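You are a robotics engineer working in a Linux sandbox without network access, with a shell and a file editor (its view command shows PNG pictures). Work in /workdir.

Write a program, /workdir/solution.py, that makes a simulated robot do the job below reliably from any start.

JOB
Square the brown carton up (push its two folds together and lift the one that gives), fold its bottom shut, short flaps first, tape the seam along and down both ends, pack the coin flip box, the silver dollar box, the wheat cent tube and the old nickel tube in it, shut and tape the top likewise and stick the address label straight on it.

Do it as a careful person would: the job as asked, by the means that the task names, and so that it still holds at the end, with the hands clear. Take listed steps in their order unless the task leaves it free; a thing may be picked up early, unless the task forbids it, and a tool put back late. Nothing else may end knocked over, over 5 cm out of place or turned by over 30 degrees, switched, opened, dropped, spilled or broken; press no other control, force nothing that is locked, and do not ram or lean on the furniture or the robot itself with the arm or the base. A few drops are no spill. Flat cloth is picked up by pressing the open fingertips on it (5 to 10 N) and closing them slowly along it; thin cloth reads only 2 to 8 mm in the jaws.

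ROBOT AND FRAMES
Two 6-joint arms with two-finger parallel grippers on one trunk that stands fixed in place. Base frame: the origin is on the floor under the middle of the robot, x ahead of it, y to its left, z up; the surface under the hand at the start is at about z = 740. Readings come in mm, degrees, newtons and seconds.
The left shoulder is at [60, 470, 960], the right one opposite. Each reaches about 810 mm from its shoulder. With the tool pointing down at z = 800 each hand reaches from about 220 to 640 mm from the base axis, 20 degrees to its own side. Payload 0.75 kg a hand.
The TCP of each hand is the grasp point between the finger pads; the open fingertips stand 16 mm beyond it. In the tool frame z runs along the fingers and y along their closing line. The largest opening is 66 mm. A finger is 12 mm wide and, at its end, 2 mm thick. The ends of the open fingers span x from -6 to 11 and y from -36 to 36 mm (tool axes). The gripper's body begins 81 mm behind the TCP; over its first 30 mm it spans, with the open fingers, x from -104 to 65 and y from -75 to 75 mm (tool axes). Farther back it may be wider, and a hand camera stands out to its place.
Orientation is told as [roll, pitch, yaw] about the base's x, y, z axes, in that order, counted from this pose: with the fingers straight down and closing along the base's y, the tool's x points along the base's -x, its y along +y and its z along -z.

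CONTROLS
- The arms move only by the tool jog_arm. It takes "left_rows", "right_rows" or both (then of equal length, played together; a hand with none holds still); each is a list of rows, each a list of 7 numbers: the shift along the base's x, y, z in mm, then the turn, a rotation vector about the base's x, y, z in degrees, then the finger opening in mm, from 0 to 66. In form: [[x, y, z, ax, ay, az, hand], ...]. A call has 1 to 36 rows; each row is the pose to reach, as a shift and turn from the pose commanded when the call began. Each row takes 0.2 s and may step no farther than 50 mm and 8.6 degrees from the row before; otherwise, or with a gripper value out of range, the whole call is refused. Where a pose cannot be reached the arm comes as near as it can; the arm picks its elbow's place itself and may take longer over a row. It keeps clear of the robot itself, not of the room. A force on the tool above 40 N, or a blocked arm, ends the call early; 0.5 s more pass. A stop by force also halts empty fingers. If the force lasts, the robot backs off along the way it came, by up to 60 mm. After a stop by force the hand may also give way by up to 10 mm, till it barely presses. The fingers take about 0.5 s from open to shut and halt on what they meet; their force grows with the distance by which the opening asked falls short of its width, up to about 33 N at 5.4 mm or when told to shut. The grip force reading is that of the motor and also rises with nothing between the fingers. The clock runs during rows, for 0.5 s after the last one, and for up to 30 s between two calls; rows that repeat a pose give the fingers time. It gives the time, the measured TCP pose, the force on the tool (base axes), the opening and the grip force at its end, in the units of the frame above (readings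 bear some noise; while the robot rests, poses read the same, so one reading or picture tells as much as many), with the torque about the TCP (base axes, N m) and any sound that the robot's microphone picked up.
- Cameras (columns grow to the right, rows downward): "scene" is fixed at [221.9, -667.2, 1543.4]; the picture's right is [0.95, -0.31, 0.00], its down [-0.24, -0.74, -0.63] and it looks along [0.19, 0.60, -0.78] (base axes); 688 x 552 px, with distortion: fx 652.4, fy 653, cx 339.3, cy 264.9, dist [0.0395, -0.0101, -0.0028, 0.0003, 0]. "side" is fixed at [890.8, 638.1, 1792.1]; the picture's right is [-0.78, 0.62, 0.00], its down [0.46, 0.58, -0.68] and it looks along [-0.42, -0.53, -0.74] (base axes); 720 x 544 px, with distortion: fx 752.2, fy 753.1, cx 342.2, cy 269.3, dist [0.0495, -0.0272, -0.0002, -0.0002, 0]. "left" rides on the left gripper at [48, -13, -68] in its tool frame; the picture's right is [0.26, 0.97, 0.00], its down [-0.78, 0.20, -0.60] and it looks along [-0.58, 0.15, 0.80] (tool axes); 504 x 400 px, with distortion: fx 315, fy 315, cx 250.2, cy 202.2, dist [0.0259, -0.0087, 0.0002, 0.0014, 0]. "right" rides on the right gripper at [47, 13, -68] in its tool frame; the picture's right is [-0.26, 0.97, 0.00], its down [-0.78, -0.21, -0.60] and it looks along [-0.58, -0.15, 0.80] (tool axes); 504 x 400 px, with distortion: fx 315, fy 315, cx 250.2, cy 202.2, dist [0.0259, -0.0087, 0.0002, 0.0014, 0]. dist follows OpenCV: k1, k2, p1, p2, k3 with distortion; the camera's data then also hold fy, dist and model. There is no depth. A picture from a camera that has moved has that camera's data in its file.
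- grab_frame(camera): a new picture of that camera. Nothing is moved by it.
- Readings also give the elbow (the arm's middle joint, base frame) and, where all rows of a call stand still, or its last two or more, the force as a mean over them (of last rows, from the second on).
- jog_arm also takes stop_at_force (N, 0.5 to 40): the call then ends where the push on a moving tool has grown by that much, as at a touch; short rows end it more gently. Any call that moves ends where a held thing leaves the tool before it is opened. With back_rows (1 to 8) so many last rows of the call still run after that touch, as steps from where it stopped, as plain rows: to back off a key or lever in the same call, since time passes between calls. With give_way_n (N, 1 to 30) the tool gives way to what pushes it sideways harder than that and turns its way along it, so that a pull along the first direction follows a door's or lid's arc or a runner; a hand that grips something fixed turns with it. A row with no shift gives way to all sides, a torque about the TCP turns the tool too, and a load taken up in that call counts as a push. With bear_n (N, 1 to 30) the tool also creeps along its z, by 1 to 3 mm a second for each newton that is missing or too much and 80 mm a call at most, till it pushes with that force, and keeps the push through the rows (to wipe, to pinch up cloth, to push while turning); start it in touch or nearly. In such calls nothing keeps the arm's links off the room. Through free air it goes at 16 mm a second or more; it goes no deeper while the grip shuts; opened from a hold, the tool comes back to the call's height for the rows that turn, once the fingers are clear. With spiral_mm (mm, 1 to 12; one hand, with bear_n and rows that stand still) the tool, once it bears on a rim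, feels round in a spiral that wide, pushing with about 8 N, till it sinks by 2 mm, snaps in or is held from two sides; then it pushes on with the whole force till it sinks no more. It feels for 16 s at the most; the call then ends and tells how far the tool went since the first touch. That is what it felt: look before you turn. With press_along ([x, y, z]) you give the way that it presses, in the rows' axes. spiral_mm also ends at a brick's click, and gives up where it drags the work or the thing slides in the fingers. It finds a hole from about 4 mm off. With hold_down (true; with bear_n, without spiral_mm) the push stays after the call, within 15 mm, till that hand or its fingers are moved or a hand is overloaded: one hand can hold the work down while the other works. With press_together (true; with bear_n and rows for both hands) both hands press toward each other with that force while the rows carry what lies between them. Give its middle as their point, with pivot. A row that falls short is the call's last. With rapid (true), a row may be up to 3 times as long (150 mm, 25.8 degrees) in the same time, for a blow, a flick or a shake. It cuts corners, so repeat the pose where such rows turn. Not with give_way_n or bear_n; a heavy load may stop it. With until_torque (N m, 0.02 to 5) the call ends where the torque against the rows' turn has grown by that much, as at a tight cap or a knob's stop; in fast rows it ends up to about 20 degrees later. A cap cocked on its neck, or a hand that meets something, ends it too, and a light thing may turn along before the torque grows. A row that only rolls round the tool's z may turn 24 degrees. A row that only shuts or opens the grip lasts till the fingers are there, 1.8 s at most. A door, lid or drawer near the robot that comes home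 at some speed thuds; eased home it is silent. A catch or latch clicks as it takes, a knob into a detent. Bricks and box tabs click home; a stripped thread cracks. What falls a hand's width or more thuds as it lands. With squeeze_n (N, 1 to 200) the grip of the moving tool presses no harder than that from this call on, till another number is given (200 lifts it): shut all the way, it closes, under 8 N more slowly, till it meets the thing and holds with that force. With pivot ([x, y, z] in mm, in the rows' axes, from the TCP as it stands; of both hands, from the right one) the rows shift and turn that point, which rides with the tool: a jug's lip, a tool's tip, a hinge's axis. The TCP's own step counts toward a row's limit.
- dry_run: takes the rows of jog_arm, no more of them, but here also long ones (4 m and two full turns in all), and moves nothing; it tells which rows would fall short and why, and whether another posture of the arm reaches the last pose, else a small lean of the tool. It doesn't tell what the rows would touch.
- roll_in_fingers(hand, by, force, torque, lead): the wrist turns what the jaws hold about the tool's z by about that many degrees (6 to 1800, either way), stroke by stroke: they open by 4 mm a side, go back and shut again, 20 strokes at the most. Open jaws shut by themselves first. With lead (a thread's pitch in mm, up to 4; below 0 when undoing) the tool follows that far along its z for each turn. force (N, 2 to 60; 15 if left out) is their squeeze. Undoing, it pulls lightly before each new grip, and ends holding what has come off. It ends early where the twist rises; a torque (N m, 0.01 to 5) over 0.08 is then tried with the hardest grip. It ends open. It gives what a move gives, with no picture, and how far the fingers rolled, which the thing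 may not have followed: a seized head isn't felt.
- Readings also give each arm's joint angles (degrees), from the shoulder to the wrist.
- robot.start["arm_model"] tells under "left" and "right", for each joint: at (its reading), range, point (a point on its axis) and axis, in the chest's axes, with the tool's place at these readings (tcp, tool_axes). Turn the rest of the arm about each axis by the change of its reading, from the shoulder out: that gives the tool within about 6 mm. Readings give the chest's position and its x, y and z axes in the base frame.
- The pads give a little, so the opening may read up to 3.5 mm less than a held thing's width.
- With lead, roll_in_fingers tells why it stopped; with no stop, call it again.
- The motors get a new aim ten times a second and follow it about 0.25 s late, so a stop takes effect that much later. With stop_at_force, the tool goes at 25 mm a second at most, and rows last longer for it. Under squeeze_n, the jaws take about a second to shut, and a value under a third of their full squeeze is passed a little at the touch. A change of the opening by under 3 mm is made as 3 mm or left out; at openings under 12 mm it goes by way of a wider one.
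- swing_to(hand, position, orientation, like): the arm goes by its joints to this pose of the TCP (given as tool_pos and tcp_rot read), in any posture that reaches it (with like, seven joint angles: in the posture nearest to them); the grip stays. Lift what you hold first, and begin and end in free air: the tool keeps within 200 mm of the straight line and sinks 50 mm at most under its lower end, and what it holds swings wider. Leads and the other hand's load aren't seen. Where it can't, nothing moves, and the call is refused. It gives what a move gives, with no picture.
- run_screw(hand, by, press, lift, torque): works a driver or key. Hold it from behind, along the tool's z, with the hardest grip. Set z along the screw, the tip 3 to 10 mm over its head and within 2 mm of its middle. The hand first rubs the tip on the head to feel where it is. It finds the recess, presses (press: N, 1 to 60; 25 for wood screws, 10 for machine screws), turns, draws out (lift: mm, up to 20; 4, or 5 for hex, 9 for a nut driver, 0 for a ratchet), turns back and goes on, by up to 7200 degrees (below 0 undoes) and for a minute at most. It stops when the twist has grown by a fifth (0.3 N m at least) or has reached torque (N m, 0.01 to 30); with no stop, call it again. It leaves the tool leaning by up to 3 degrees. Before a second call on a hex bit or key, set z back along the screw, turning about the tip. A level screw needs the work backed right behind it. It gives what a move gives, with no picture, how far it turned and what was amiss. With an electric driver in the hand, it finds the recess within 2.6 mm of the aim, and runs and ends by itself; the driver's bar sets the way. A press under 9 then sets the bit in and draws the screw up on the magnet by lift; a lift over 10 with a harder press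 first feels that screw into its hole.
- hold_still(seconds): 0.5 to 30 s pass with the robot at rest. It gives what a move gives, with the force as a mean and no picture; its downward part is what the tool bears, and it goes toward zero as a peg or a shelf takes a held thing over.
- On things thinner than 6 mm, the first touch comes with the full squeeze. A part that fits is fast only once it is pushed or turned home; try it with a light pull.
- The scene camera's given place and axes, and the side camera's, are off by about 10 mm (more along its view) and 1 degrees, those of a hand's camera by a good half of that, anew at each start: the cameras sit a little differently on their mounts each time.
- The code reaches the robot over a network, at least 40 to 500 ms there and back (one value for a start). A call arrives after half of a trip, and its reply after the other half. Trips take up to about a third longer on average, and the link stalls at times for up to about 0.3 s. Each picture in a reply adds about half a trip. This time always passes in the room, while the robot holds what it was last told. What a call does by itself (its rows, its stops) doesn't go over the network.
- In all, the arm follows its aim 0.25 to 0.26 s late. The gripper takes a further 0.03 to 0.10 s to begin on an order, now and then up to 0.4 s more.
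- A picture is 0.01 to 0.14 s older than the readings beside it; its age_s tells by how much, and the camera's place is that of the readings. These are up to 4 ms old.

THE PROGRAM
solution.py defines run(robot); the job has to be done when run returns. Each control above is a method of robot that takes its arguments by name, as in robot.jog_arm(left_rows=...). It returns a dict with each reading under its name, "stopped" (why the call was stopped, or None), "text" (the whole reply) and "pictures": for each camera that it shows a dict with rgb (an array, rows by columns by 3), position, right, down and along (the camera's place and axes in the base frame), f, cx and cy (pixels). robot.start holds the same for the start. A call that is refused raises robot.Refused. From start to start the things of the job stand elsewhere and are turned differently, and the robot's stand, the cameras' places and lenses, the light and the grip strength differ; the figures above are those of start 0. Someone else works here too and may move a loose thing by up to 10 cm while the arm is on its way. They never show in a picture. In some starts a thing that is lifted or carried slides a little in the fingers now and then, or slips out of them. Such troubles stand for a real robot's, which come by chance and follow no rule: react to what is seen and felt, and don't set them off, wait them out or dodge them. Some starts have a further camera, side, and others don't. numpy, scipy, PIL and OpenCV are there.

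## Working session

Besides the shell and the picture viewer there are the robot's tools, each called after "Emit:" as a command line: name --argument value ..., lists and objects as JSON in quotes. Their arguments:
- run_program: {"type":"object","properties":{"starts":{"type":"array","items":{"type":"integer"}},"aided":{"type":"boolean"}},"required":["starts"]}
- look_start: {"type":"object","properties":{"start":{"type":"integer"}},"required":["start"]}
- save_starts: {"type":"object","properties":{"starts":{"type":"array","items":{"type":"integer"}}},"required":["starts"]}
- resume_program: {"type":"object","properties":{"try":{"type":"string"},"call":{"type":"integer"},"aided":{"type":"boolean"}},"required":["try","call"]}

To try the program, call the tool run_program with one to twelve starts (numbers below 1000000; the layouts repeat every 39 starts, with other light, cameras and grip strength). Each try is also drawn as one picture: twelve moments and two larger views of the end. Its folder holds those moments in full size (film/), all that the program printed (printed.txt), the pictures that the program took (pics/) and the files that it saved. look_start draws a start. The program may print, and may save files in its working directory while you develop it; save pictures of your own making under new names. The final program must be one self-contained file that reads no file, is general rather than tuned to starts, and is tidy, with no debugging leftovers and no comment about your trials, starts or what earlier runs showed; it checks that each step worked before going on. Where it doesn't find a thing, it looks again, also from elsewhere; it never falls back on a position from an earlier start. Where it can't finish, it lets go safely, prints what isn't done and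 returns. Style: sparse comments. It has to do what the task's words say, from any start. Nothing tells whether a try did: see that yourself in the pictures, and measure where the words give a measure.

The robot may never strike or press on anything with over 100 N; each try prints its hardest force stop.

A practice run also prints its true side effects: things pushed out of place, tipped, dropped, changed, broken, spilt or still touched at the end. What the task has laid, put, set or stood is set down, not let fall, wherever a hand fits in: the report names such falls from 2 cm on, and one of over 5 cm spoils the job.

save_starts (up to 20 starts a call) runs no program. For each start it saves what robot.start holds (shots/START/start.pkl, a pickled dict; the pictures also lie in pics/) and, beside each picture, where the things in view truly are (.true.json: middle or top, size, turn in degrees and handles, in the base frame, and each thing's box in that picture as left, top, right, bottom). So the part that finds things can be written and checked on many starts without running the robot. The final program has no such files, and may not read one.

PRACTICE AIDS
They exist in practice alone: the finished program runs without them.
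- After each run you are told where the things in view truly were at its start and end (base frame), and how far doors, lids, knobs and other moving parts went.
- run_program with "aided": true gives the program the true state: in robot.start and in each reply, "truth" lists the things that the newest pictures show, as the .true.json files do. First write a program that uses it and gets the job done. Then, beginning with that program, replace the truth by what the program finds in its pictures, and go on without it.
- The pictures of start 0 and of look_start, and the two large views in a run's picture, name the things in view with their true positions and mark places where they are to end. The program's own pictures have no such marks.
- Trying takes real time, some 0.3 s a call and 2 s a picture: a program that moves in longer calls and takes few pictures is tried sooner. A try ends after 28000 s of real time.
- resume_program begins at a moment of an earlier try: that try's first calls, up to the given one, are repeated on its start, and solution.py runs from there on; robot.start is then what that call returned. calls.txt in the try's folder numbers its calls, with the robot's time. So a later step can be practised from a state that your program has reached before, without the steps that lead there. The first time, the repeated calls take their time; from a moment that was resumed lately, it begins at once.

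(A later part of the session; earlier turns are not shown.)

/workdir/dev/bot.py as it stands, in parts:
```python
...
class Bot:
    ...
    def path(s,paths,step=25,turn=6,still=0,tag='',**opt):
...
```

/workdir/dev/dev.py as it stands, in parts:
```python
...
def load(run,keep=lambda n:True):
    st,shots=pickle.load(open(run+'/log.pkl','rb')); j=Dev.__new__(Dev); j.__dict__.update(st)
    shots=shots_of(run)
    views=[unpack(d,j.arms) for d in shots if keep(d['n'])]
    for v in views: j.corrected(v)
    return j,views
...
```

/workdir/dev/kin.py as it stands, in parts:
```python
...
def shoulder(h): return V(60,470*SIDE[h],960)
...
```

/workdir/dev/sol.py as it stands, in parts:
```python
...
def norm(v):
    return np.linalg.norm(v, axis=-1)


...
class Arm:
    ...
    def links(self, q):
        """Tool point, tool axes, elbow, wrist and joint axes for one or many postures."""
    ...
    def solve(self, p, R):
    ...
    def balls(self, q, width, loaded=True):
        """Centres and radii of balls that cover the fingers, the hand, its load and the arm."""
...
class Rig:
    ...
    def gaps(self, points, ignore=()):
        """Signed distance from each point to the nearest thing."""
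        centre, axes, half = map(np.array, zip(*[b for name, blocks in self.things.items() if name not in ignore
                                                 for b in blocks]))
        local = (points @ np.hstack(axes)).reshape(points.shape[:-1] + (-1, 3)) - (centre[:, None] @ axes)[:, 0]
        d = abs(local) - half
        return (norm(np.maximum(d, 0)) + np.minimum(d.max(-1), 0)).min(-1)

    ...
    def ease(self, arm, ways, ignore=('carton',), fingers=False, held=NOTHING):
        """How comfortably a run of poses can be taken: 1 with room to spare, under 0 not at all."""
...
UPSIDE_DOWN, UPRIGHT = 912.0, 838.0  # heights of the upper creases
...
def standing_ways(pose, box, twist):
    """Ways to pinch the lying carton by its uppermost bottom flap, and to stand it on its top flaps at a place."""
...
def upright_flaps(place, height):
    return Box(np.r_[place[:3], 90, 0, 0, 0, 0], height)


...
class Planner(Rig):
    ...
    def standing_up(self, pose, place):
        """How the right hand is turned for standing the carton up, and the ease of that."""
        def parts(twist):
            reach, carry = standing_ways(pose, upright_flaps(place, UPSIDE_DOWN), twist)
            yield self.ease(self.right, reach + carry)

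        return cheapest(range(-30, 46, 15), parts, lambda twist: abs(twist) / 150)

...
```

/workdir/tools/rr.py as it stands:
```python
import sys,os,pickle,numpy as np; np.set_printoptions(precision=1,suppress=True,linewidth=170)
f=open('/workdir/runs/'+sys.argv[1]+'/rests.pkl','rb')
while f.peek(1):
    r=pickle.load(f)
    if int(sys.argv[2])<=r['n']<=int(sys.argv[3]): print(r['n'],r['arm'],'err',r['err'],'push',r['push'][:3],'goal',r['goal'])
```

```bash
cd /workdir && nproc && cat src/e_plan.py && sed -n 1,200p src/d_ways.py
```

```text
2
# ---------------------------------------------------------------- where to work

def strain(eases):
    """Cost of a choice, from how comfortable each of its parts is."""
    return sum((1 - ease) ** 2 + 3 * (ease < 0) for ease in eases)


def cheapest(choices, parts, bias=lambda choice: 0):
    """The choice of least strain and bias, and the ease of its tightest part."""
    best, least, tightest = None, np.inf, -1
    for choice in sorted(choices, key=bias):
        cost, eases = bias(choice), []
        if cost >= least:
            break
        for ease in parts(choice):
            eases.append(min(ease, 1))
            cost += strain(eases[-1:])
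            if cost >= least:
                break
        else:
            best, least, tightest = choice, cost, min(eases)
    return best, tightest


def upright_flaps(place, height):
    return Box(np.r_[place[:3], 90, 0, 0, 0, 0], height)


def shut(box):
    return Box(np.r_[box.pose[:4], 90, 90, 90, 90], box.height)


def sheet_outline(pose):
    return level(pose, TABLE + 4) + outline((-185, 185), (-123, 123), 0, 30)[:, 0] @ about(2, pose[2]).T


class Planner(Rig):
    """Knows where things are, and chooses where and how the arms can work among them."""

    def __init__(self, robot):
        super().__init__(robot)
        self.places = {}

    def put(self, name, pose):
        self.places[name] = pose
        foot, turn = level(pose, TABLE), about(2, pose[2])
        if name == 'leaflet':
            axes = turn @ about(1, 30)
            self.things[name] = [Block(foot + axes @ vec(70, 0, 140), axes, vec(70, 212, 170))]
        elif name in GOODS:
            self.things[name] = [block(level(pose, pose[3]), pose[2], pose[4:])]
        elif name in FOOTPRINTS:
            face = pose[3] if name == 'gun' else 1
            self.things[name] = [block(foot + turn @ vec(x, face * y, 0), pose[2], size) for x, y, size in FOOTPRINTS[name]]

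    def footing(self, points):
        """How far points lie behind the table's front edge."""
        edge = self.places['table edge']
        return (points - level(edge)) @ heading(edge[2])

    def closing_eases(self, box):
        left, right = self.arms
        around = box.at(0, 0, TABLE + 4 - box.height) + outline((-113, 113), (-78, 78), 0, 40)[:, 0] @ about(2, box.azimuth).T
        yield self.gaps(around, ('table', 'carton')).min() / 25
        yield min(self.footing(box.at(65, -75)) / 15, self.footing(box.at(110, -75)) / 50 + 1)
        pinch, bend, meet, _, press = near_flap_ways(box)
        yield self.ease(left, pinch + bend[-1:])
        pinch, bend = far_flap_ways(box)
        yield self.ease(left, pinch + bend[::5] + side_hold_ways(box, bend[-1], 70, 140)[::2])
        yield self.ease(right, meet[::2] + press[-1:])
        for flap in (box.left, box.right):
            pinch, bend = short_fold_ways(box, flap)
            yield self.ease(right, pinch + bend[4::6] + crease_ways(box, flap)[0][::3])
        yield self.taping_ease(box, DIPPED, 0)

    def taping_ease(self, box, grip, lean):
        runs = tape_ways(box, grip, lean)
        return self.ease(self.right, runs[0] + runs[2][::3] + runs[3][2:] + runs[4][:6] + runs[7], ('carton', 'gun'), held=gun_balls(grip))

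    def taping(self, box, grip):
        """Runs of the gun, which leans a little where the arm cannot hold it upright."""
        lean, ease = cheapest(range(-12, 13, 2), lambda c: [self.taping_ease(box, grip, c)], lambda c: abs(c) / 12)
        if ease < 0:
            raise Failed('the tape gun cannot be led along the seam')
        return tape_ways(box, grip, lean)

    def flipping_eases(self, box):
        swept = np.array([box.at(end, -215, TABLE + 50 - box.height) for end in (-110, 110)])
        yield self.gaps(swept, ('table', 'carton')).min() / 80 + 0.7
        yield self.footing(box.at(30, -85)) / 15
        for arm, ways in zip(self.arms, flip_ways(box)):
            yield self.ease(arm, ways[::3])

    def clasping(self, here, there):
        """For each arm the first of those ways, with the hand turned as far as it needs, and the rest of these."""
        def run(side, twist):
            return [touch(way.p + way.R @ TIP, about(2, twist) @ way.R, 0, way.push) for way in here[side][:5]] + there[side][5:]

        return {arm: run(side, cheapest(range(-40, 41, 10), lambda twist: [self.ease(arm, run(side, twist)[:6])],
                                        lambda twist: abs(twist) / 50)[0]) for side, arm in enumerate(self.arms)}

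    def lifting(self, box, place):
        def ways(choice):
            return lifting_ways(box, upright_flaps(place, box.height), *choice)

        return ways(cheapest(lattice(range(-30, 31, 15), (-1, 1)), lambda c: [self.ease(self.right, sum(ways(c), []))],
                             lambda c: abs(c[0]) / 150)[0])

    def side_hold(self, box, hold):
        choice = cheapest(lattice((60, 72, 84), (140, 144, 148, 152)), lambda c: [self.ease(self.left, side_hold_ways(box, hold, *c))],
                          lambda c: c[0] / 200 + c[1] / 20)[0]
        return side_hold_ways(box, hold, *choice)

    def gun_ways(self, pose, carry, turn=0):
        """The grasp on the gun, twisted a little where the wrist cannot roll far enough, and the ways up from it."""
        def ways(twist, back):
            return gun_lifting_ways(pose, carry, turn + twist, back)

        def parts(choice):
            grasp, lifting = ways(*choice)
            yield self.ease(self.right, [grasp, lifting[1], lifting[-1]], ignore=['gun'])

        return ways(*cheapest(lattice(range(-12, 13, 2), range(0, 121, 30)), parts, lambda c: abs(c[0]) / 14 + c[1] / 200)[0])

    def peeling(self):
        """How the left hand is twisted for taking the label."""
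        def parts(twist):
            yield self.ease(self.left, sum(peeling_ways(self.places['feeder'], twist), []), ignore=('feeder', 'carton'))

        return cheapest(range(-48, 49, 6), parts, lambda twist: abs(twist) / 50)[0]

    def labelling(self, box, twist):
        return cheapest((40, 35, 45, 30, 50), lambda dip: [self.ease(self.left, labelling_ways(box, dip, twist))],
                        lambda dip: abs(dip - 40) / 200)

    def work_place(self):
        """Where the carton is to stand: x, y and the azimuth of its left end."""
        def parts(place):
            high, low = upright_flaps(place, UPSIDE_DOWN), upright_flaps(place, UPRIGHT)
            yield from self.closing_eases(high)
            yield from self.flipping_eases(high)
            yield from self.closing_eases(low)
            yield self.labelling(low, twist)[1]
            self.things['carton'] = [low.block]
            for name in GOODS:
                if norm(self.places[name][:2] - low.at(110)[:2]) < 200:
                    yield self.taking_ease(name)

        kept, twist = self.things['carton'], self.peeling()
        best = cheapest(lattice(range(368, 490, 15), range(-231, -70, 15), range(112, 139, 5)), parts,
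                        lambda place: norm((place - vec(428, -156, 122)) / vec(300, 300, 60)))
        self.things['carton'] = kept
        return best

    def squaring(self, pose, leans=None):
        """How the left hand leans for squaring the flat carton where it lies, and the ease of that."""
        a = heading(pose[2])
        fold = level(pose, TABLE + 3) - 193 * a

        def parts(lean):
            for arm, ways in zip(self.arms, opening_ways(fold, fold + 228 * a, pose[2], lean)):
                ways = [shifted(ways[0], (6 - 8 * arm.side) * a)] + ways[3:7:3] + ways[9:14] + ways[-3:]
                yield self.ease(arm, ways)
                yield self.ease(arm, ways[:-3], ignore=('carton', 'table'), fingers=True) + 0.25
                yield self.ease(arm, ways[-3:], ignore=('carton', 'table'), fingers=True) / 2 + 0.5

        return cheapest(leans or fold_leans(pose[2]), parts, lambda lean: abs(lean[0] - pose[2] - 12) / 100 + lean[1] / 100)

    def standing_up(self, pose, place):
        """How the right hand is turned for standing the carton up, and the ease of that."""
        def parts(twist):
            reach, carry = standing_ways(pose, upright_flaps(place, UPSIDE_DOWN), twist)
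            yield self.ease(self.right, reach + carry)

        return cheapest(range(-30, 46, 15), parts, lambda twist: abs(twist) / 150)

    def squaring_place(self, pose, place):
        """Where to slide the flat carton so that both hands can square it and the right one can stand it up."""
        def parts(to):
            on_the_way = np.array([sheet_outline(pose + k * (to - pose)) for k in np.linspace(0, 1, 5)])
            free = self.gaps(on_the_way, ('table', 'carton')).min(1)
            if norm(to - pose):
                yield min(free[-1] / 20, free[-1] / 2, (free.min() - min(0, free[0]) + 3) / 10)
            a, t = heading(to[2]), heading(to[2] + 90)
            yield min(self.footing(level(to) + end * a - 25 * t) for end in (-195, 195)) / 25
            yield self.squaring(to, leans)[1]
            yield self.standing_up(np.r_[(level(to) - 75 * a)[:2], to[2], 88], place)[1]

        leans, shifts = fold_leans(pose[2]), lattice(range(-165, 61, 15), range(-150, 181, 15), [0])
        return cheapest(pose + shifts, parts, lambda to: norm(to - pose) / 600 + 0.25 * (norm(to - pose) > 0))

    def grasp(self, arm, name, pose, style):
        """The azimuth for a grasp on a good, and its ease."""
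        def parts(azimuth):
            way = good_grasp(pose, azimuth, *style)
            yield self.ease(arm, [way, shifted(way, 90 * Z), hovering(way)], ignore=[name])
            sides = vec(-1, 1) * way.width / 2
            fingers = np.vstack([lattice((-4, 6), sides + (-3, 3), (14, -10)), lattice((-22, 0, 24), sides + (-17, 17), [-33])])
            yield self.gaps(way.p + fingers @ way.R.T, (name, 'table', 'board')).min() / 6

        return cheapest(pose[2] + np.arange(0, 360, 90 if abs(pose[4] - pose[5]) < 3 else 180), parts)

    def taking_ease(self, name):
        return max(self.grasp(arm, name, self.places[name], style)[1]
                   for arm, styles in ((self.left, FETCHING_STYLES[:4]), (self.right, [PACKING_STYLE])) for style in styles)

    def handover_place(self, name, style):
        """Where the left hand can set a good down for the right one."""
        board, size = self.places['board'], self.places[name][4:]

        def pose_at(spot):
            inside = (abs((level(spot) - level(board)) @ about(2, board[2]))[:2] < (110, 85)).all()
            return np.r_[spot, TABLE + 8 * inside, size]

        def parts(spot):
            pose = pose_at(spot)
            rim = level(pose, pose[3] + 5) + outline(size[0] * vec(-.5, .5), size[1] * vec(-.5, .5), 0, 20)[:, 0] @ about(2, pose[2]).T
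            yield min(self.footing(rim).min() / 15, self.gaps(rim, ('table', 'board', name)).min() / 18)
            beyond = (abs((rim - level(board)) @ about(2, board[2]))[:, :2] - (110, 85)).max(1)
            yield 1 - beyond.max() / 10 if pose[3] > TABLE else beyond.min() / 12
            yield self.grasp(self.right, name, pose, PACKING_STYLE)[1]
            yield self.grasp(self.left, name, pose, style)[1]

        spot, ease = cheapest(lattice(range(240, 571, 15), range(-85, 200, 15), range(0, 121, 20)), parts,
                              lambda spot: norm((spot - vec(320, 50, 66)) / vec(900, 900, 300)))
        return pose_at(spot), ease

    def fetching(self, name):
        """The style in which the left hand is to fetch a good, or None if the right one takes it itself."""
        def parts(style):
            yield self.grasp(self.left, name, self.places[name], style)[1]
            yield self.handover_place(name, style)[1]

        direct = self.grasp(self.right, name, self.places[name], PACKING_STYLE)[1]
        if direct < 0.5:
            style, ease = cheapest(FETCHING_STYLES, parts, lambda style: style[0] / 80 + abs(style[1]) / 50)
            return style if direct < max(ease, 0.05) else None


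FOOTPRINTS = {'gun': ((9, 0, (128, 24, 45)), (128, 24, (110, 72, 58)), (128, 24, (72, 110, 58)), (210, -15, (74, 62, 56))),
              'feeder': ((31, 0, (108, 120, 76)), (-39, 0, (36, 78, 76))),
              'board': ((0, 0, (220, 170, 8)),), 'carton': ((0, 0, (370, 246, 14)),)}
# ---------------------------------------------------------------- the hands' ways

class Flap:
    """A flap of the standing carton; its angle is 0 when it stands up and 90 when it is shut."""

    def __init__(self, hinge, inward, angle):
        self.hinge, self.inward, self.angle = hinge, inward, angle

    def out(self, angle):
        return Z * cos(angle) + self.inward * sin(angle)

    def back(self, angle, radius):
        return self.hinge + radius * self.out(angle) - 1.75 * self.out(angle + 90)


class Box:
    """The standing carton: x, y, azimuth of its left end, shear, and the left, right, near and far flap's angles."""

    def __init__(self, pose, height):
        self.pose, self.height = np.array(pose, float), height
        x, y, self.azimuth, self.shear = pose[:4]
        self.rim = vec(x, y, height)
        self.along, self.across = heading(self.azimuth), heading(self.azimuth - 90)
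        end, side = heading(self.azimuth + 90 - self.shear), 75 * heading(self.azimuth - self.shear)
        self.left = Flap(self.rim + 110 * self.along - 4 * Z, -end, pose[4])
        self.right = Flap(self.rim - 110 * self.along - 4 * Z, end, pose[5])
        self.near = Flap(self.rim - side, self.across, pose[6])
        self.far = Flap(self.rim + side, -self.across, pose[7])

    def at(self, along, across=0, up=0):
        return self.rim + along * self.along + across * self.across + up * Z

    def sheared(self, shear):
        """The carton with another shear and its near wall where it is."""
        return Box(np.r_[(self.near.hinge + 75 * heading(self.azimuth - shear))[:2], self.azimuth, shear, self.pose[4:]], self.height)

    @property
    def block(self):
        top = self.height + 3 + 75 * max(0, cos(self.pose[4:]).max())
        return block(level(self.rim, TABLE), self.azimuth, (226, 156, top - TABLE))


def looking(arm, target, distance, azimuth, dip):
    """Where the hand's camera sees a point beyond its fingertips."""
    R = leaning(azimuth, 68 - dip)
    return Way(target - R @ (distance * vec(-.38, .1 * arm.side, .92) + vec(47.5, -13 * arm.side, -68)), R)


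def dragging_ways(point, shift, facing, force):
    return [touch(point + by, leaning(facing, 10), OPEN, push) for by, push in (
        (90 * Z, NONE), (8 * Z, NONE), (NONE, -force * Z), (shift + 4 * unit(shift), force * (0.4 * unit(shift) - Z)),
        (shift, NONE), (shift + 90 * Z, NONE))]


def fold_leans(azimuth):
    """Leans of the left hand on the table that bring a corner of its fingertips level with the middle of the fold.

    Their flat ends stand across the fold, since they would jam in it lengthwise."""
    def misfit(lean):
        corners = lattice((-6, 6), (-2, 2), [0]) @ leaning(*lean).T
        return abs(corners[np.argmax(corners @ heading(azimuth)), 2] - corners[:, 2].min() - 3.6)

    leans = [min(((azimuth + turn, tilt, turn + back + askew) for askew in range(-48, 49, 3)), key=misfit)
             for back, most in ((0, 30), (-180, 45)) for turn in range(0, most + 1, 15) for tilt in (18, 24, 30, 36)]
    return [lean for lean in leans if misfit(lean) < 0.4]


def opening_ways(left_fold, crease, azimuth, lean):
    """Left and right ways that raise the right fold about the crease under it, and bend the carton past square."""
    a = heading(azimuth)

    def ray(angle):
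        return a * cos(angle) + Z * sin(angle)

    def right(angle, push):
        return touch(crease + 150 * ray(angle), leaning(azimuth + 180, 20 - angle / 3.5), 0, push)

    def left(point, tilt, push):
        R = leaning(lean[0], max(tilt, lean[1]), lean[2])
        return touch(point, R, 0, push, leading_tip(R))

    ways = [(left(left_fold, 0, 0.75 * force * a - 8 * Z), right(angle, -force * a))
            for angle, force in ((2, 10), (10, 22), (18, 22), (30, 12), (45, 4), (55, 3))]
    for lift, angle, tilt in ((0, 55, 18), (6, 58, 22), (13, 62, 27), (18, 72, 35), (20, 80, 42), (20, 88, 48),
                              (35, 88, 51), (54, 88, 53), (35, 88, 50), (20, 86, 48), (10, 82, 42), (2, 78, 38)):
        fold = left_fold + 220 * (a - ray(-lift))
        together = 2.5 * unit(crease + 150 * ray(angle) - fold)
        ways.append((left(fold, tilt, together + 0.4 * Z), right(angle, -together)))
    for by_left, by_right in ((3 * Z - 15 * a, 15 * Z + 10 * a), (90 * Z - 40 * a, 50 * Z + 30 * a)):
        ways.append((shifted(ways[17][0], by_left, push=NONE), shifted(ways[17][1], by_right, push=NONE)))
    return [list(run) for run in zip(*ways)]


def standing_ways(pose, box, twist):
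    """Ways to pinch the lying carton by its uppermost bottom flap, and to stand it on its top flaps at a place."""
    x, y, azimuth, shear = pose
    t = heading(azimuth + 90)
    R = pointing(heading(azimuth + 90 + twist), -Z)
    p = vec(x, y, TABLE + 2) + 150 * (heading(azimuth) * cos(shear) + Z * sin(shear)) - 100 * t
    before = Way(p - 25 * R[:, 2] - 22 * t + 7 * Z, turned(-25 * heading(azimuth + twist)) @ R, 44)
    reach = [shifted(before, 70 * Z), before, Way(p, R, 44)]
    end = box.near.hinge + 52 * Z
    spin = (box.azimuth - azimuth) % 360 - 360
    middle = end + 30 * t + 85 * Z

    def carried(point, pitch, turn):
        return Way(point, about(2, turn) @ turned(-pitch * heading(azimuth)) @ R, 0, 0.9 * Z)

    carry = [carried(p + 55 * Z + k * (middle - p - 55 * Z) + 48 * sin(180 * k) * Z, 90 * k, 0) for k in np.linspace(0, 1, 7)]
    carry += [carried(0.5 * (middle + end) + 42 * Z, 90, spin / 2), carried(end + 75 * Z, 90, spin)]
    return reach, carry + [carried(end + 25 * Z, 90, spin), carried(end, 90, spin)._replace(push=NONE)]


def lifting_ways(box, place, lean, side):
    """Ways to pinch the standing carton by its near flap, and to set it down again at a place."""
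    here, there = (Way(b.near.hinge + 52 * Z, turned(lean * b.across) @ pointing(-Z, side * b.across), 44) for b in (box, place))
    return [shifted(here, 65 * Z), here], [shifted(way, 30 * Z, width=0, push=0.9 * Z) for way in (here, there)] + [there._replace(width=0)]


def short_fold_ways(box, flap):
    """Ways to pinch a short flap, and to bend it in, first pinched and then under one fingertip.

    The pushes point down, so that the light carton is pressed on the table and not shoved along it."""
    side, aside = np.sign(flap.inward @ box.along), 15 * box.across

    def axes(angle):
        return pointing(-flap.out(angle), side * flap.out(angle + 90))

    def push(angle):
        return 9.5 * (0.15 * cos(angle) * flap.inward - Z) / (sin(angle) + 0.15 * cos(angle) ** 2)

    def pinched(angle, radius, width, force=NONE):
        return Way(flap.hinge + aside + radius * flap.out(angle), axes(angle), width, force)

    def pressed(angle, tilt, width, lean=0):
        R = turned(-lean * box.along) @ axes(tilt)
        return touch(flap.back(angle, 44) + aside, R, width, push(angle), tip=vec(0, -side * width / 2, 16))

    start = min(flap.angle, 41)
    bend = [pinched(a, 60, 0, -3 * Z + (push(45) + 3 * Z) * np.clip((a - 25) / 20, 0, 1))
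            for a in np.linspace(start, 45, int((45 - start) / 4) + 2)[1:]]
    bend += [pressed(*row) for row in ((47, 43, 13), (49, 41, 16), (51, 39, 20), (54, 34, 25), (57, 29, 30),
                                       (60, 24, 35), (63, 19, 40), (68, 15, 44), (73, 11, 44, 2), (78, 7, 44, 4),
                                       (83, 3, 44, 6), (88, 0, 44, 8))]
    bend += [pressed(a, 0, 44, 10) for a in (93, 99, 104, 110, 115, 115)]
    away = pressed(90, 0, 44, 10)._replace(push=NONE)
    return [pinched(start, 110, 48), pinched(start, 60, 48)], bend + [away, shifted(away, 85 * Z)]


def crease_ways(box, flap):
    """Ways to straddle a short wall, to squeeze its flap against it so that the crease sets, and to let go."""
    R = turned(-10 * box.along) @ pointing(-Z, flap.inward * np.sign(flap.inward @ box.along))

    def at(inward, up, width, force=0):
        return Way(flap.hinge + 15 * box.across + inward * flap.inward + up * Z - 16 * R[:, 2], R, width, -force * Z)

    return ([at(10, 100, 60), at(10, 25, 60), at(10, -5, 60, 3), at(10, -28, 60, 6)],
            [at(8, -28, width, 6) for width in (50, 40, 32, 26, 20)], [at(8, -28, 50, 4), at(8, 0, 50), at(8, 94, 50)])


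def corner(box, flap, angle, width=0, push=NONE, back=0):
    """The left hand at the left corner of a long flap."""
    tilt = 50 if box.height > UPRIGHT else 40
    z = -box.along * sin(tilt) - flap.out(angle) * cos(tilt)
    return Way(flap.hinge + 77 * box.along + 61 * flap.out(angle) - back * z,
               pointing(z, np.cross(box.along, flap.out(angle))), width, push)


def near_flap_ways(box):
    """The left hand bends the near flap half way, and the right one takes over and presses it shut."""
    flap, R = box.near, leaning(box.azimuth - 90, 20)

    def pressed(angle, share=1):
        return touch(flap.back(angle, 50) - 45 * box.along, R, 0, -share * 8 / sin(angle) * Z)

    start = min(flap.angle, 45)
    return ([corner(box, flap, start, 36, back=back) for back in (80, 0)],
            [corner(box, flap, a, 0, -5 * Z) for a in np.linspace(start, 50, int((50 - start) / 5) + 2)[1:]],
            [shifted(pressed(50, 0), 90 * Z), pressed(40, 0), pressed(50, 0.5), pressed(52)],
            [corner(box, flap, 50, 25, back=back) for back in (0, 0, 0, 70)], [pressed(a) for a in range(55, 91, 5)])


def far_flap_ways(box):
    """The left hand bends the far flap shut and ends with a fingertip on each side of the seam."""
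    flap = box.far

    def pressed(angle, tilt, width):
        level_hand = corner(box, flap, 0)
        tip = level_hand.p + level_hand.R @ vec(7, 0, 16) - flap.hinge
        R = corner(box, flap, tilt).R
        side = np.sign(R[:, 1] @ flap.out(tilt + 90))
        return touch(flap.back(angle, tip[2]) + (tip @ box.along) * box.along, R, width,
                     -400 / tip[2] / sin(angle) * Z, tip=vec(7, -side * width / 2, 16))

    start = min(flap.angle, 50)
    bend = [corner(box, flap, a, 0, -3 * Z + (pressed(55, 55, 0).push + 3 * Z) * np.clip((a - 35) / 20, 0, 1))
            for a in np.linspace(start, 55, int((55 - start) / 5) + 2)[1:]]
    bend += [pressed(55 + i, 55 - 5 * i, max(13, 6 + 6 * i)) for i in range(1, 8)]
    bend += [pressed(65 + 5 * i, max(0, 15 - 4 * i), 50) for i in range(6)]
    return [corner(box, flap, start, 36, back=back) for back in (80, 0)], bend + [bend[-1]._replace(push=-18 * Z)]
```

```bash
cd /workdir && sed -n 200,340p src/d_ways.py; grep -n "out of reach" runs/1[01]*/out.txt | cut -c1-230 | head -20; python3 tools/rr.py 118_start197 94 101
```

```text
    return [corner(box, flap, start, 36, back=back) for back in (80, 0)], bend + [bend[-1]._replace(push=-18 * Z)]


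def side_hold_ways(box, hold, along, turn):
    """The left hand goes from the seam to the far flap, out of the roller's way."""
    R = leaning(box.azimuth + turn, 55 if box.height > UPRIGHT else 42)
    on = touch(box.at(along, 60, 2), R, 13, tip=vec(7, 0, 16))
    return [hold._replace(push=NONE), Way(hold.p + 25 * Z + 15 * box.along, R=hold.R, width=30),
            shifted(on, 35 * Z + 20 * box.along), shifted(on, 10 * Z), on._replace(push=-18 * Z)]


GUN_WEIGHT = 3.8 * Z
GUN_DIP = 46  # held level, the gun would sag by an amount that depends on the grip
DIPPED = gun_grip(vec(0, GUN_DIP))
# By the face that is up: where on its handle the gun is held, how it dips, the grip, a posture to pass through, and
# the hand's turn for laying it down. Overturned, it hangs loosely from the handle's end and swings through.
Carry = namedtuple('Carry', 'along dip squeeze posture turn')
CARRIES = {1: Carry(0, GUN_DIP, 200, vec(-15, -4, 105, 0, 79, 0), 0), -1: Carry(-68, 87, 11, vec(-5, 0, 92, 0, 118, 0), 180)}


def gun_lifting_ways(pose, carry, twist, back):
    """The grasp, and ways on which the gun is drawn back and then, with its nose on the table, swivels in the rising fingers."""
    along, a = GUN_GRIP.p[0] + carry.along, heading(pose[2])
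    grasp = Way(level(pose, 769) + along * a, about(2, pose[2] + twist) @ GUN_GRIP.R, 50)
    nose = vec(245 - along, 0, -27)
    arc = nose - about(1, np.linspace(0, carry.dip - 3, carry.dip // 9)) @ nose - back * X
    return grasp, [shifted(grasp, x * a + z * Z, width=0, push=0.7 * GUN_WEIGHT) for x, _, z in [NONE, *arc, arc[-1] + 60 * Z]]


def gun_balls(grip):
    points = np.vstack([circle(vec(128, 24, 0), 28, 6)[:, 0], [(185, 0, 0), (222, -22, 0), (-35, 0, 0)]])
    return np.c_[(points - grip.p) @ grip.R, [32] * 6 + [28, 28, 20]]


def tape_ways(box, grip, lean=0):
    """Runs of the gun: to the right end, on it, up on the seam, along it, on to the left end, down it, the cut, away."""
    def roller(along, up, angle, ahead=0, below=0):
        u = box.along * cos(angle) + Z * sin(angle)
        G = np.stack([u, np.cross(u, box.across), -box.across], 1) @ about(1, lean)
        lever, force = G @ (ROLLER - grip.p), ahead * box.along - below * Z
        torque = np.cross(lever, force) + np.cross(G @ (vec(100, 18, 0) - grip.p), GUN_WEIGHT)
        return Way(box.at(along, 0, up + 2) - lever, G @ grip.R, 0, np.r_[force + GUN_WEIGHT, torque])

    return [[roller(*row) for row in run] for run in (
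        ((-170, 55, -55), (-155, -35, -45)),
        ((-126, -35, -45), (-123, -35, -45, 7)),
        ((-123, -35, -45, 7), (-123, -35, -45, 7), (-123, -15, -45, 7), (-123, 5, -45, 7, -1), (-123, 15, -45, 3, -2),
         (-119, 24, -52), (-105, 24, -66), (-105, 12, -66), (-105, 11, -66, 0, 6)),
        ((-105, 11, -66, 0, 6), (-60, 11, -68, 1, 6), (20, 11, -70, 1, 6)),
        ((60, 11, -85, 1, 6), (100, 11, -105, 1, 6), (108, 12, -110, 1, 5), (118, 16, -115, 0, 2), (132, 12, -130),
         (132, 0, -153), (122, -1, -153), (115, 2, -153, -6)),
        ((115, 2, -153, -6), (115, 2, -153, -6), (115, -28, -153, -6)),
        ((115, -38, -150, -6), (115, -38, -146, -6), (117, -38, -127, -4.5), (140, -38, -125)),
        ((170, -38, -130), (190, 10, -120), (160, 90, -100), (-60, 90, -70)))]


def clasping_ways(box, path):
    """Left and right ways with the fingertips at the end walls: across, above the table, force and gap for each."""
    def tip(end, R, across, up, force=13, gap=0):
        return touch(box.at(end * (112 + gap), across, TABLE + up - box.height), R, 0,
                     -end * force * box.along + 0.45 * Z * (force > 0))

    x, z = path[0][:2]
    a, b = path[-1][:2]
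    path = [(x, z + 125, 0, 40), (x, z, 0, 30), (x, z, 0, 0), path[0], *path, (a, b, 0, 0), (a, b, 0, 30), (a, b + 125, 0, 50)]
    return [[tip(end, leaning(box.azimuth + turn, 60), *row) for row in path] for end, turn in ((1, 150), (-1, -35))]


def sliding_ways(box):
    return clasping_ways(box, [(0, box.height - TABLE - 20, 9)] * 3)


def flip_ways(box, quarters=0):
    """Clasped off its middle, the carton swings over as it is lifted, and is rolled on about the edge that it lands on."""
    _, x, z = about(0, -90 * quarters) @ vec(0, -35, 9) + (86, 76)[quarters % 2] * Z
    landing = [(137 * sin(a) - 85, 137 * cos(a) - 3, min(13, 17 - a / 7)) for a in range(-5, 56, 5)]
    return clasping_ways(box, [(x, z), (-10, 140), (-10, 190), (-90, 190), *landing, (34, 74, 8)])


# A grasp's style is its tilt and its shift along the good.
PACKING_STYLE = 25, 0
FETCHING_STYLES = [(tilt, shift) for shift in (0, -20, 20) for tilt in (0, 12, 24, 36)]


def good_grasp(pose, azimuth, tilt, shift):
    """A grasp on a good (x, y, azimuth, height, size), the fingers leaning along it with their tips past its middle."""
    R, size = leaning(azimuth, tilt), pose[4:]
    tips = vec(pose[0], pose[1], pose[3] + max(size[2] - 22 + tilt / 4, 7)) + (shift + size[0] * tilt / 160) * heading(azimuth)
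    return touch(tips, R, min(OPEN, size[1] + 18), tip=vec(0, 0, 16))


def hovering(grasp):
    """A pose above a grasp from which the hand's camera sees the good."""
    return shifted(grasp, 100 * (Z - level(grasp.R[:, 2])))


# Each good, its place along the carton and what it lies on: the short flaps need low things beneath them.
PACKING = (('old nickel tube', -48, None), ('wheat cent tube', 48, None), ('coin flip box', 0, None),
           ('silver dollar box', 0, 'coin flip box'))


def packing_way(box, size, along, base):
    """The right hand with a good at its place in the carton, leaning so that it fits between the flaps."""
    R = turned(along / 4 * box.across) @ leaning(box.azimuth - 90, PACKING_STYLE[0])
    tips = box.at(along, 40, TABLE + 6 + base + max(size[2] - 16, 7) + abs(along) / 7 - box.height)
    return touch(tips, R, 0, Z, tip=vec(0, 0, 16))


LABEL_ACROSS = -24


def label_way(point, azimuth, dip, twist, width):
    """The left hand with its jaws above and below the edge of the label, twisted about their closing line."""
    R = pointing(heading(azimuth) * cos(dip) - Z * sin(dip), Z) @ about(1, twist)
    return touch(point, R, width, tip=vec(1, 0, 0))


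def peeling_ways(feeder, twist):
    """Runs of the left hand: to the feeder, round the label's free end, shut on it, and up with it."""
    return [[label_way(level(feeder, TABLE + 75 + up) + (inward - 57) * heading(feeder[2]), feeder[2], 30, twist, width)
             for inward, up, width in run] for run in (((-55, 70, 36),), ((-44, 8, 36), (3, 6, 36)), ((3, 10, 20), (3, 14, 0)),
                                                       ((3, 33, 0), (3, 78, 0), (-34, 138, 0)))]


def labelling_ways(box, dip, twist):
    """The label hangs from the left hand, meets the carton with its free end, and is laid down from there."""
    return [label_way(box.at(along - 57, LABEL_ACROSS, up + 2), box.azimuth + 180, dip, twist, width) for along, up, width in (
        (75, 125, 0), (75, 86, 0), (90, 66, 0), (100, 45, 0), (105, 25, 0), (105, 25, 14), (130, 30, 14), (170, 80, 14))]


def dab_ways(box, along, across, force=8):
    on = touch(box.at(along, across, 2), leaning(box.azimuth - 90, 20), 0)
    return [shifted(on, 15 * Z), on, on._replace(push=-force * Z)]
runs/100_start120/out.txt:41:#243 TEXT right hand out of reach, approached as far as the arm can: row 1 (row 1: the arm can't take that pose from this posture; short by 0.0 mm and 3.0 degrees)
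runs/100_start74/out.txt:56:#354 TEXT right hand out of reach, approached as far as the arm can: row 1 (row 1: the arm can't take that pose from this posture; short by 0.0 mm and 3.0 degrees)
runs/106_start132/out.txt:15:#77 TEXT right hand out of reach, approached as far as the arm can: row 14 (row 14: the arm can't take that pose from this posture; short by 5.0 mm and 2.0 degrees)
runs/113_start148/out.txt:44:#281 TEXT right hand out of reach, approached as far as the arm can: row 1 (row 1: the arm can't take that pose from this posture; short by 0.0 mm and 3.0 degrees)
runs/118_start176/out.txt:43:#272 TEXT right hand out of reach, approached as far as the arm can: row 1 (row 1: the arm can't take that pose from this posture; short by 0.0 mm and 3.0 degrees)
runs/118_start197/out.txt:19:#99 TEXT right hand out of reach, approached as far as the arm can: row 4 (row 4: the arm would meet the robot's body; short by 9.0 mm and 5.0 degrees)
95 left err [ 1.2 -2.  -1.3] push [0. 0. 0.] goal [-8. -9. 89. -3. 85. 70.]
96 right err [ 0.8 -0.8  2.2] push [0. 0. 0.] goal [ 80.4 -15.8 151.1 -97.9  46.2  39.7]
97 right err [-0.6 -0.1  2.3] push [0. 0. 0.] goal [ 80.4 -15.8 151.1 -97.9  46.2  39.7]
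98 right err [-1.1  0.7  1.8] push [0. 0. 0.] goal [  80.4    1.8  155.1 -116.    52.6   67.2]
99 right err [-17.8  -3.3   3.3] push [0. 0. 0.] goal [  72.5   29.9  151.2 -135.8   90.8   90.8]
100 right err [0.4 0.2 0.2] push [0. 0. 0.] goal [  76.5   18.2  154.4 -130.7   75.    84. ]
101 right err [ 2.8  0.5 -1.8] push [0. 0. 0.] goal [  83.9   -4.   157.9 -117.7   66.2   66.4]
```

```bash
cd /workdir && sed -n 118,128p runs/118_start197/calls.txt | cut -c1-600; cat > /tmp/t3.py <<'E'
import sys; sys.path.insert(0,'/workdir/dev')
import os; os.chdir('/tmp')
from dev import *
j,V=load('/workdir/runs/118_start197',lambda n:False)
a=j.right
print(j.place, j.sleeve, j.standing_up(j.sleeve,j.place))
tw=j.standing_up(j.sleeve,j.place)[0]
for tw in range(-30,46,15):
    reach,carry=standing_ways(j.sleeve,upright_flaps(j.place,UPSIDE_DOWN),tw)
    print('twist',tw,j.ease(a,reach+carry))
    for w in reach+carry:
        q=a.solve(w.p,w.R)
        if q is None: print(None); continue
        p,R,e,wr,_=a.links(q); c,r=a.balls(q,44)
        hand=slice(0,-10)
        d=(norm(c[hand][:,None]-c[-5:])-r[hand][:,None]-r[-5:]).min()
        ped=(norm(c[:-5,:2]-a.shoulder[:2])-r[:-5])[c[:-5,2]<1000]
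        if tw in (0,15,30,45): print(q,'wrist',wr,'elbow',e,'hand-upper %.0f'%d,'pedestal %.0f'%(ped.min() if len(ped) else 999),'room %.0f'%(j.gaps(c[:-5],[n for n in j.things if n!='room'])-r[:-5]).min())
E
python3 /tmp/t3.py
```

```text
118 316.1 s jog_arm
119 316.2 s grab_frame
120 316.3 s grab_frame
121 316.5 s grab_frame
122 348.9 s jog_arm
123 350.1 s jog_arm
124 356.7 s jog_arm
125 357.9 s jog_arm
126 362.6 s jog_arm
127 362.6 s grab_frame
128 367.7 s jog_arm
[ 443. -186.  127.] [ 395.5 -168.9  -91.7   81.4] (30, np.float64(0.4375948196886611))
twist -30 -0.5482350942034749
twist -15 0.1546000118242347
twist 0 0.08158656009640027
[ 88.7   1.9 131.4 -71.1  73.4  40.6] wrist [  66.7 -181.8 1051.8] elbow [  61.6 -399.9 1257.8] hand-upper 178 pedestal 236 room 98
[ 88.7  13.9 134.3 -75.9  69.1  55.7] wrist [  66.7 -181.8  981.8] elbow [  63.  -339.8 1236.8] hand-upper 170 pedestal 236 room 28
[ 83.1  32.7 132.4 -95.1  88.6  75.2] wrist [  95.  -182.6  890.3] elbow [  85.7 -259.2 1180.2] hand-upper 174 pedestal 236 room 2
[ 83.1  21.2 134.2 -94.8  87.8  65.5] wrist [  95.  -182.6  945.3] elbow [  79.9 -306.8 1218. ] hand-upper 170 pedestal 227 room 34
[ 77.6   3.8 132.6 -87.1  71.9  44.5] wrist [ 121.5 -190.1 1038.4] elbow [  77.1 -392.3 1255.4] hand-upper 174 pedestal 260 room 102
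[ 69.6  -6.3 124.8 -69.5  61.1  18.2] wrist [ 161.2 -197.9 1121.4] elbow [  69.3 -444.9 1264.8] hand-upper 194 pedestal 373 room 167
[ 60.   -8.4 113.7 -46.3  59.3  -9.2] wrist [ 212.6 -206.1 1186.6] elbow [  67.7 -456.6 1265.6] hand-upper 212 pedestal 999 room 225
[ 50.1  -4.7 101.4 -25.5  65.9 -31.3] wrist [ 273.7 -214.6 1229.2] elbow [  82.5 -443.1 1263.9] hand-upper 220 pedestal 999 room 262
[ 41.2   2.8  88.7 -10.4  77.6 -45.8] wrist [ 341.6 -223.2 1248.9] elbow [ 116.1 -420.9 1256.7] hand-upper 226 pedestal 999 room 279
[ 34.   13.   75.   -0.   91.9 -54.3] wrist [ 413.1 -232.  1249. ] elbow [ 164.5 -399.6 1238.8] hand-upper 202 pedestal 999 room 289
[35.2 10.5 78.6 -0.  90.9 17.5] wrist [ 398.1 -231.6 1248.5] elbow [ 153.  -404.4 1244. ] hand-upper 217 pedestal 999 room 289
[36.5  8.2 83.6 -0.  88.2 89.5] wrist [ 383.1 -231.1 1239. ] elbow [ 142.  -409.4 1248.5] hand-upper 199 pedestal 999 room 264
[36.5  9.2 91.8 -0.  79.  89.5] wrist [ 383.1 -231.1 1189. ] elbow [ 146.3 -406.2 1246.5] hand-upper 212 pedestal 366 room 231
[36.5 10.3 95.2 -0.  74.5 89.5] wrist [ 383.1 -231.1 1164. ] elbow [ 150.7 -403.  1244.4] hand-upper 216 pedestal 356 room 216
twist 15 0.10946423349182055
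[ 87.   -6.8 142.1 -82.4  61.4  39.7] wrist [  72.2 -235.3 1051.8] elbow [  61.2 -446.1 1265. ] hand-upper 146 pedestal 218 room 98
[ 87.    7.6 145.5 -92.3  60.5  60.1] wrist [  72.2 -235.3  981.8] elbow [  65.1 -370.9 1249.4] hand-upper 133 pedestal 197 room 28
[  80.3   30.4  142.8 -112.9   87.4   83.8] wrist [ 100.3 -234.5  890.3] elbow [  94.3 -269.2 1188.2] hand-upper 143 pedestal 194 room 2
[  80.3   16.8  144.8 -112.    82.9   72.9] wrist [ 100.3 -234.5  945.3] elbow [  84.3 -328.  1229.9] hand-upper 136 pedestal 201 room 34
[  73.7   -3.6  142.7 -103.6   59.5   52.8] wrist [ 126.5 -242.  1036.6] elbow [  71.5 -430.7 1263.2] hand-upper 144 pedestal 252 room 101
[ 64.4 -14.5 133.9 -78.2  42.4  21.7] wrist [ 165.5 -249.8 1118. ] elbow [  52.6 -485.4 1265.5] hand-upper 171 pedestal 375 room 166
[ 53.7 -16.  122.1 -40.3  39.9 -17.3] wrist [ 215.9 -258.  1181.8] elbow [  45.2 -490.2 1264.9] hand-upper 199 pedestal 999 room 222
[ 43.4 -11.4 109.6 -11.9  50.4 -44. ] wrist [ 275.6 -266.4 1223.3] elbow [  59.7 -470.3 1265.9] hand-upper 215 pedestal 999 room 262
[ 34.7  -3.1  97.1   3.8  65.3 -56.6] wrist [ 341.9 -275.  1242.3] elbow [  95.7 -445.3 1262.8] hand-upper 222 pedestal 999 room 279
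[ 27.9   7.4  84.1  13.2  81.2 -61.6] wrist [ 411.6 -283.8 1242.2] elbow [ 146.6 -424.1 1249.8] hand-upper 216 pedestal 999 room 290
[37.6  1.  92.3 -5.3 72.6 20.9] wrist [ 348.8 -247.3 1241.7] elbow [ 111.6 -430.2 1258.9] hand-upper 224 pedestal 999 room 291
[ 43.8   8.8  84.1 -14.9  89.   97.3] wrist [ 352.  -189.8 1232.2] elbow [ 135.8 -397.3 1247.3] hand-upper 197 pedestal 999 room 265
[ 43.8  10.   92.1 -15.1  80.1  99.7] wrist [ 352.  -189.8 1182.2] elbow [ 140.3 -392.9 1245. ] hand-upper 210 pedestal 366 room 232
[ 43.8  11.2  95.4 -15.4  75.8 100.9] wrist [ 352.  -189.8 1157.2] elbow [ 144.5 -388.9 1242.6] hand-upper 213 pedestal 356 room 218
twist 30 0.4375948196886611
[ 80.4 -15.8 151.1 -97.9  46.2  39.7] wrist [  91.3 -285.7 1051.8] elbow [  56.  -493.8 1265. ] hand-upper 112 pedestal 208 room 98
[  80.4    1.8  155.1 -116.    52.6   67.2] wrist [  91.3 -285.7  981.8] elbow [  71.7 -401.4 1257.9] hand-upper 97 pedestal 149 room 28
[  72.5   29.9  151.2 -135.8   90.8   90.8] wrist [ 118.8 -283.3  890.3] elbow [ 120.6 -277.9 1190.3] hand-upper 112 pedestal 158 room 9
[  72.5   13.5  153.5 -135.1   80.7   80.9] wrist [ 118.8 -283.3  945.3] elbow [  98.6 -347.5 1237.7] hand-upper 103 pedestal 158 room 37
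[  64.8   -9.3  150.6 -130.2   47.9   68.3] wrist [ 144.4 -290.8 1031.4] elbow [  64.6 -460.2 1265.8] hand-upper 114 pedestal 252 room 101
[ 54.7 -20.2 141.1 -99.2  20.6  36.2] wrist [ 181.4 -298.5 1108. ] elbow [  32.7 -508.5 1262.3] hand-upper 149 pedestal 376 room 163
[ 44.1 -20.7 129.  -15.   20.3 -45.3] wrist [ 228.6 -306.6 1167.6] elbow [  24.1 -504.8 1261.8] hand-upper 184 pedestal 999 room 216
[ 34.7 -15.3 116.7  13.5  38.7 -69.4] wrist [ 284.2 -314.9 1206. ] elbow [  42.3 -482.2 1265.2] hand-upper 207 pedestal 999 room 259
[ 27.2  -6.8 104.8  23.3  56.6 -73.7] wrist [ 345.7 -323.4 1223. ] elbow [  81.4 -459.  1265. ] hand-upper 218 pedestal 999 room 279
[ 21.5   3.5  92.9  28.7  73.  -72.8] wrist [ 410.2 -332.  1222.2] elbow [ 132.8 -441.3 1255.8] hand-upper 224 pedestal 999 room 290
[ 40.6  -7.  105.3 -13.8  54.5  28.3] wrist [ 302.8 -261.9 1221.7] elbow [  77.4 -455.1 1265.1] hand-upper 217 pedestal 999 room 281
[ 50.5  10.7  85.3 -29.1  91.5 104.7] wrist [ 322.9 -151.3 1212.2] elbow [ 133.1 -381.4 1243.6] hand-upper 192 pedestal 999 room 267
[ 50.5  12.5  92.5 -29.3  83.6 109.1] wrist [ 322.9 -151.3 1162.2] elbow [ 138.5 -374.8 1239.9] hand-upper 205 pedestal 366 room 230
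[ 50.5  13.9  95.5 -29.6  79.8 111.2] wrist [ 322.9 -151.3 1137.2] elbow [ 142.9 -369.6 1236.8] hand-upper 208 pedestal 356 room 212
twist 45 -1.0
[  65.9  -23.1  156.9 -128.2   26.3   51.3] wrist [ 122.8 -329.3 1051.8] elbow [  34.5 -527.  1259.5] hand-upper 90 pedestal 195 room 98
[  65.9   -2.4  161.6 -151.1   46.2   79.1] wrist [ 122.8 -329.3  981.8] elbow [  79.3 -426.7 1262.2] hand-upper 68 pedestal 116 room 28
[  58.2   30.4  156.1 -165.    96.2   91.7] wrist [ 149.4 -325.7  890.3] elbow [ 167.2 -297.  1188.4] hand-upper 94 pedestal 132 room 17
[  58.2   11.9  158.7 -164.9   80.9   87.5] wrist [ 149.4 -325.7  945.3] elbow [ 123.4 -367.6 1241.2] hand-upper 81 pedestal 132 room 45
[  50.2  -11.   155.  -171.6   43.7   95.7] wrist [ 173.9 -333.1 1023.2] elbow [  61.2 -468.6 1265.9] hand-upper 98 pedestal 247 room 102
[ 41.2 -21.  145.3 156.4  14.8 132.9] wrist [ 207.7 -340.8 1092.2] elbow [  21.4 -503.8 1261.6] hand-upper 134 pedestal 377 room 160
[  32.6  -20.9  133.8   64.3   19.7 -128.3] wrist [ 249.9 -348.7 1145.2] elbow [  16.9 -497.5 1261.6] hand-upper 171 pedestal 999 room 209
[  25.4  -15.6  122.4   49.4   38.2 -106. ] wrist [ 298.9 -356.8 1178.5] elbow [  39.3 -479.8 1265.1] hand-upper 198 pedestal 999 room 248
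[ 19.7  -7.6 111.7  46.7  54.4 -95.7] wrist [ 352.7 -365.  1192.3] elbow [  78.8 -463.3 1265.3] hand-upper 214 pedestal 999 room 278
[ 15.5   1.9 101.1  46.5  68.8 -87.3] wrist [ 409.  -373.4 1190.4] elbow [ 127.2 -451.4 1257.9] hand-upper 220 pedestal 999 room 291
[ 43.9 -12.8 117.5 -30.8  37.6  44.5] wrist [ 263.3 -274.5 1189.9] elbow [  54.1 -475.6 1265.8] hand-upper 206 pedestal 999 room 254
[ 55.9  13.9  87.  -42.2  95.3 111.1] wrist [ 298.  -118.2 1180.4] elbow [ 132.9 -362.2 1236.9] hand-upper 185 pedestal 999 room 258
[ 55.9  16.4  93.2 -42.   88.8 116.9] wrist [ 298.  -118.2 1130.4] elbow [ 139.6 -352.3 1230.9] hand-upper 197 pedestal 366 room 218
[ 55.9  18.1  95.7 -42.1  85.7 119.8] wrist [ 298.  -118.2 1105.4] elbow [ 144.2 -345.5 1226.5] hand-upper 201 pedestal 354 room 200
```

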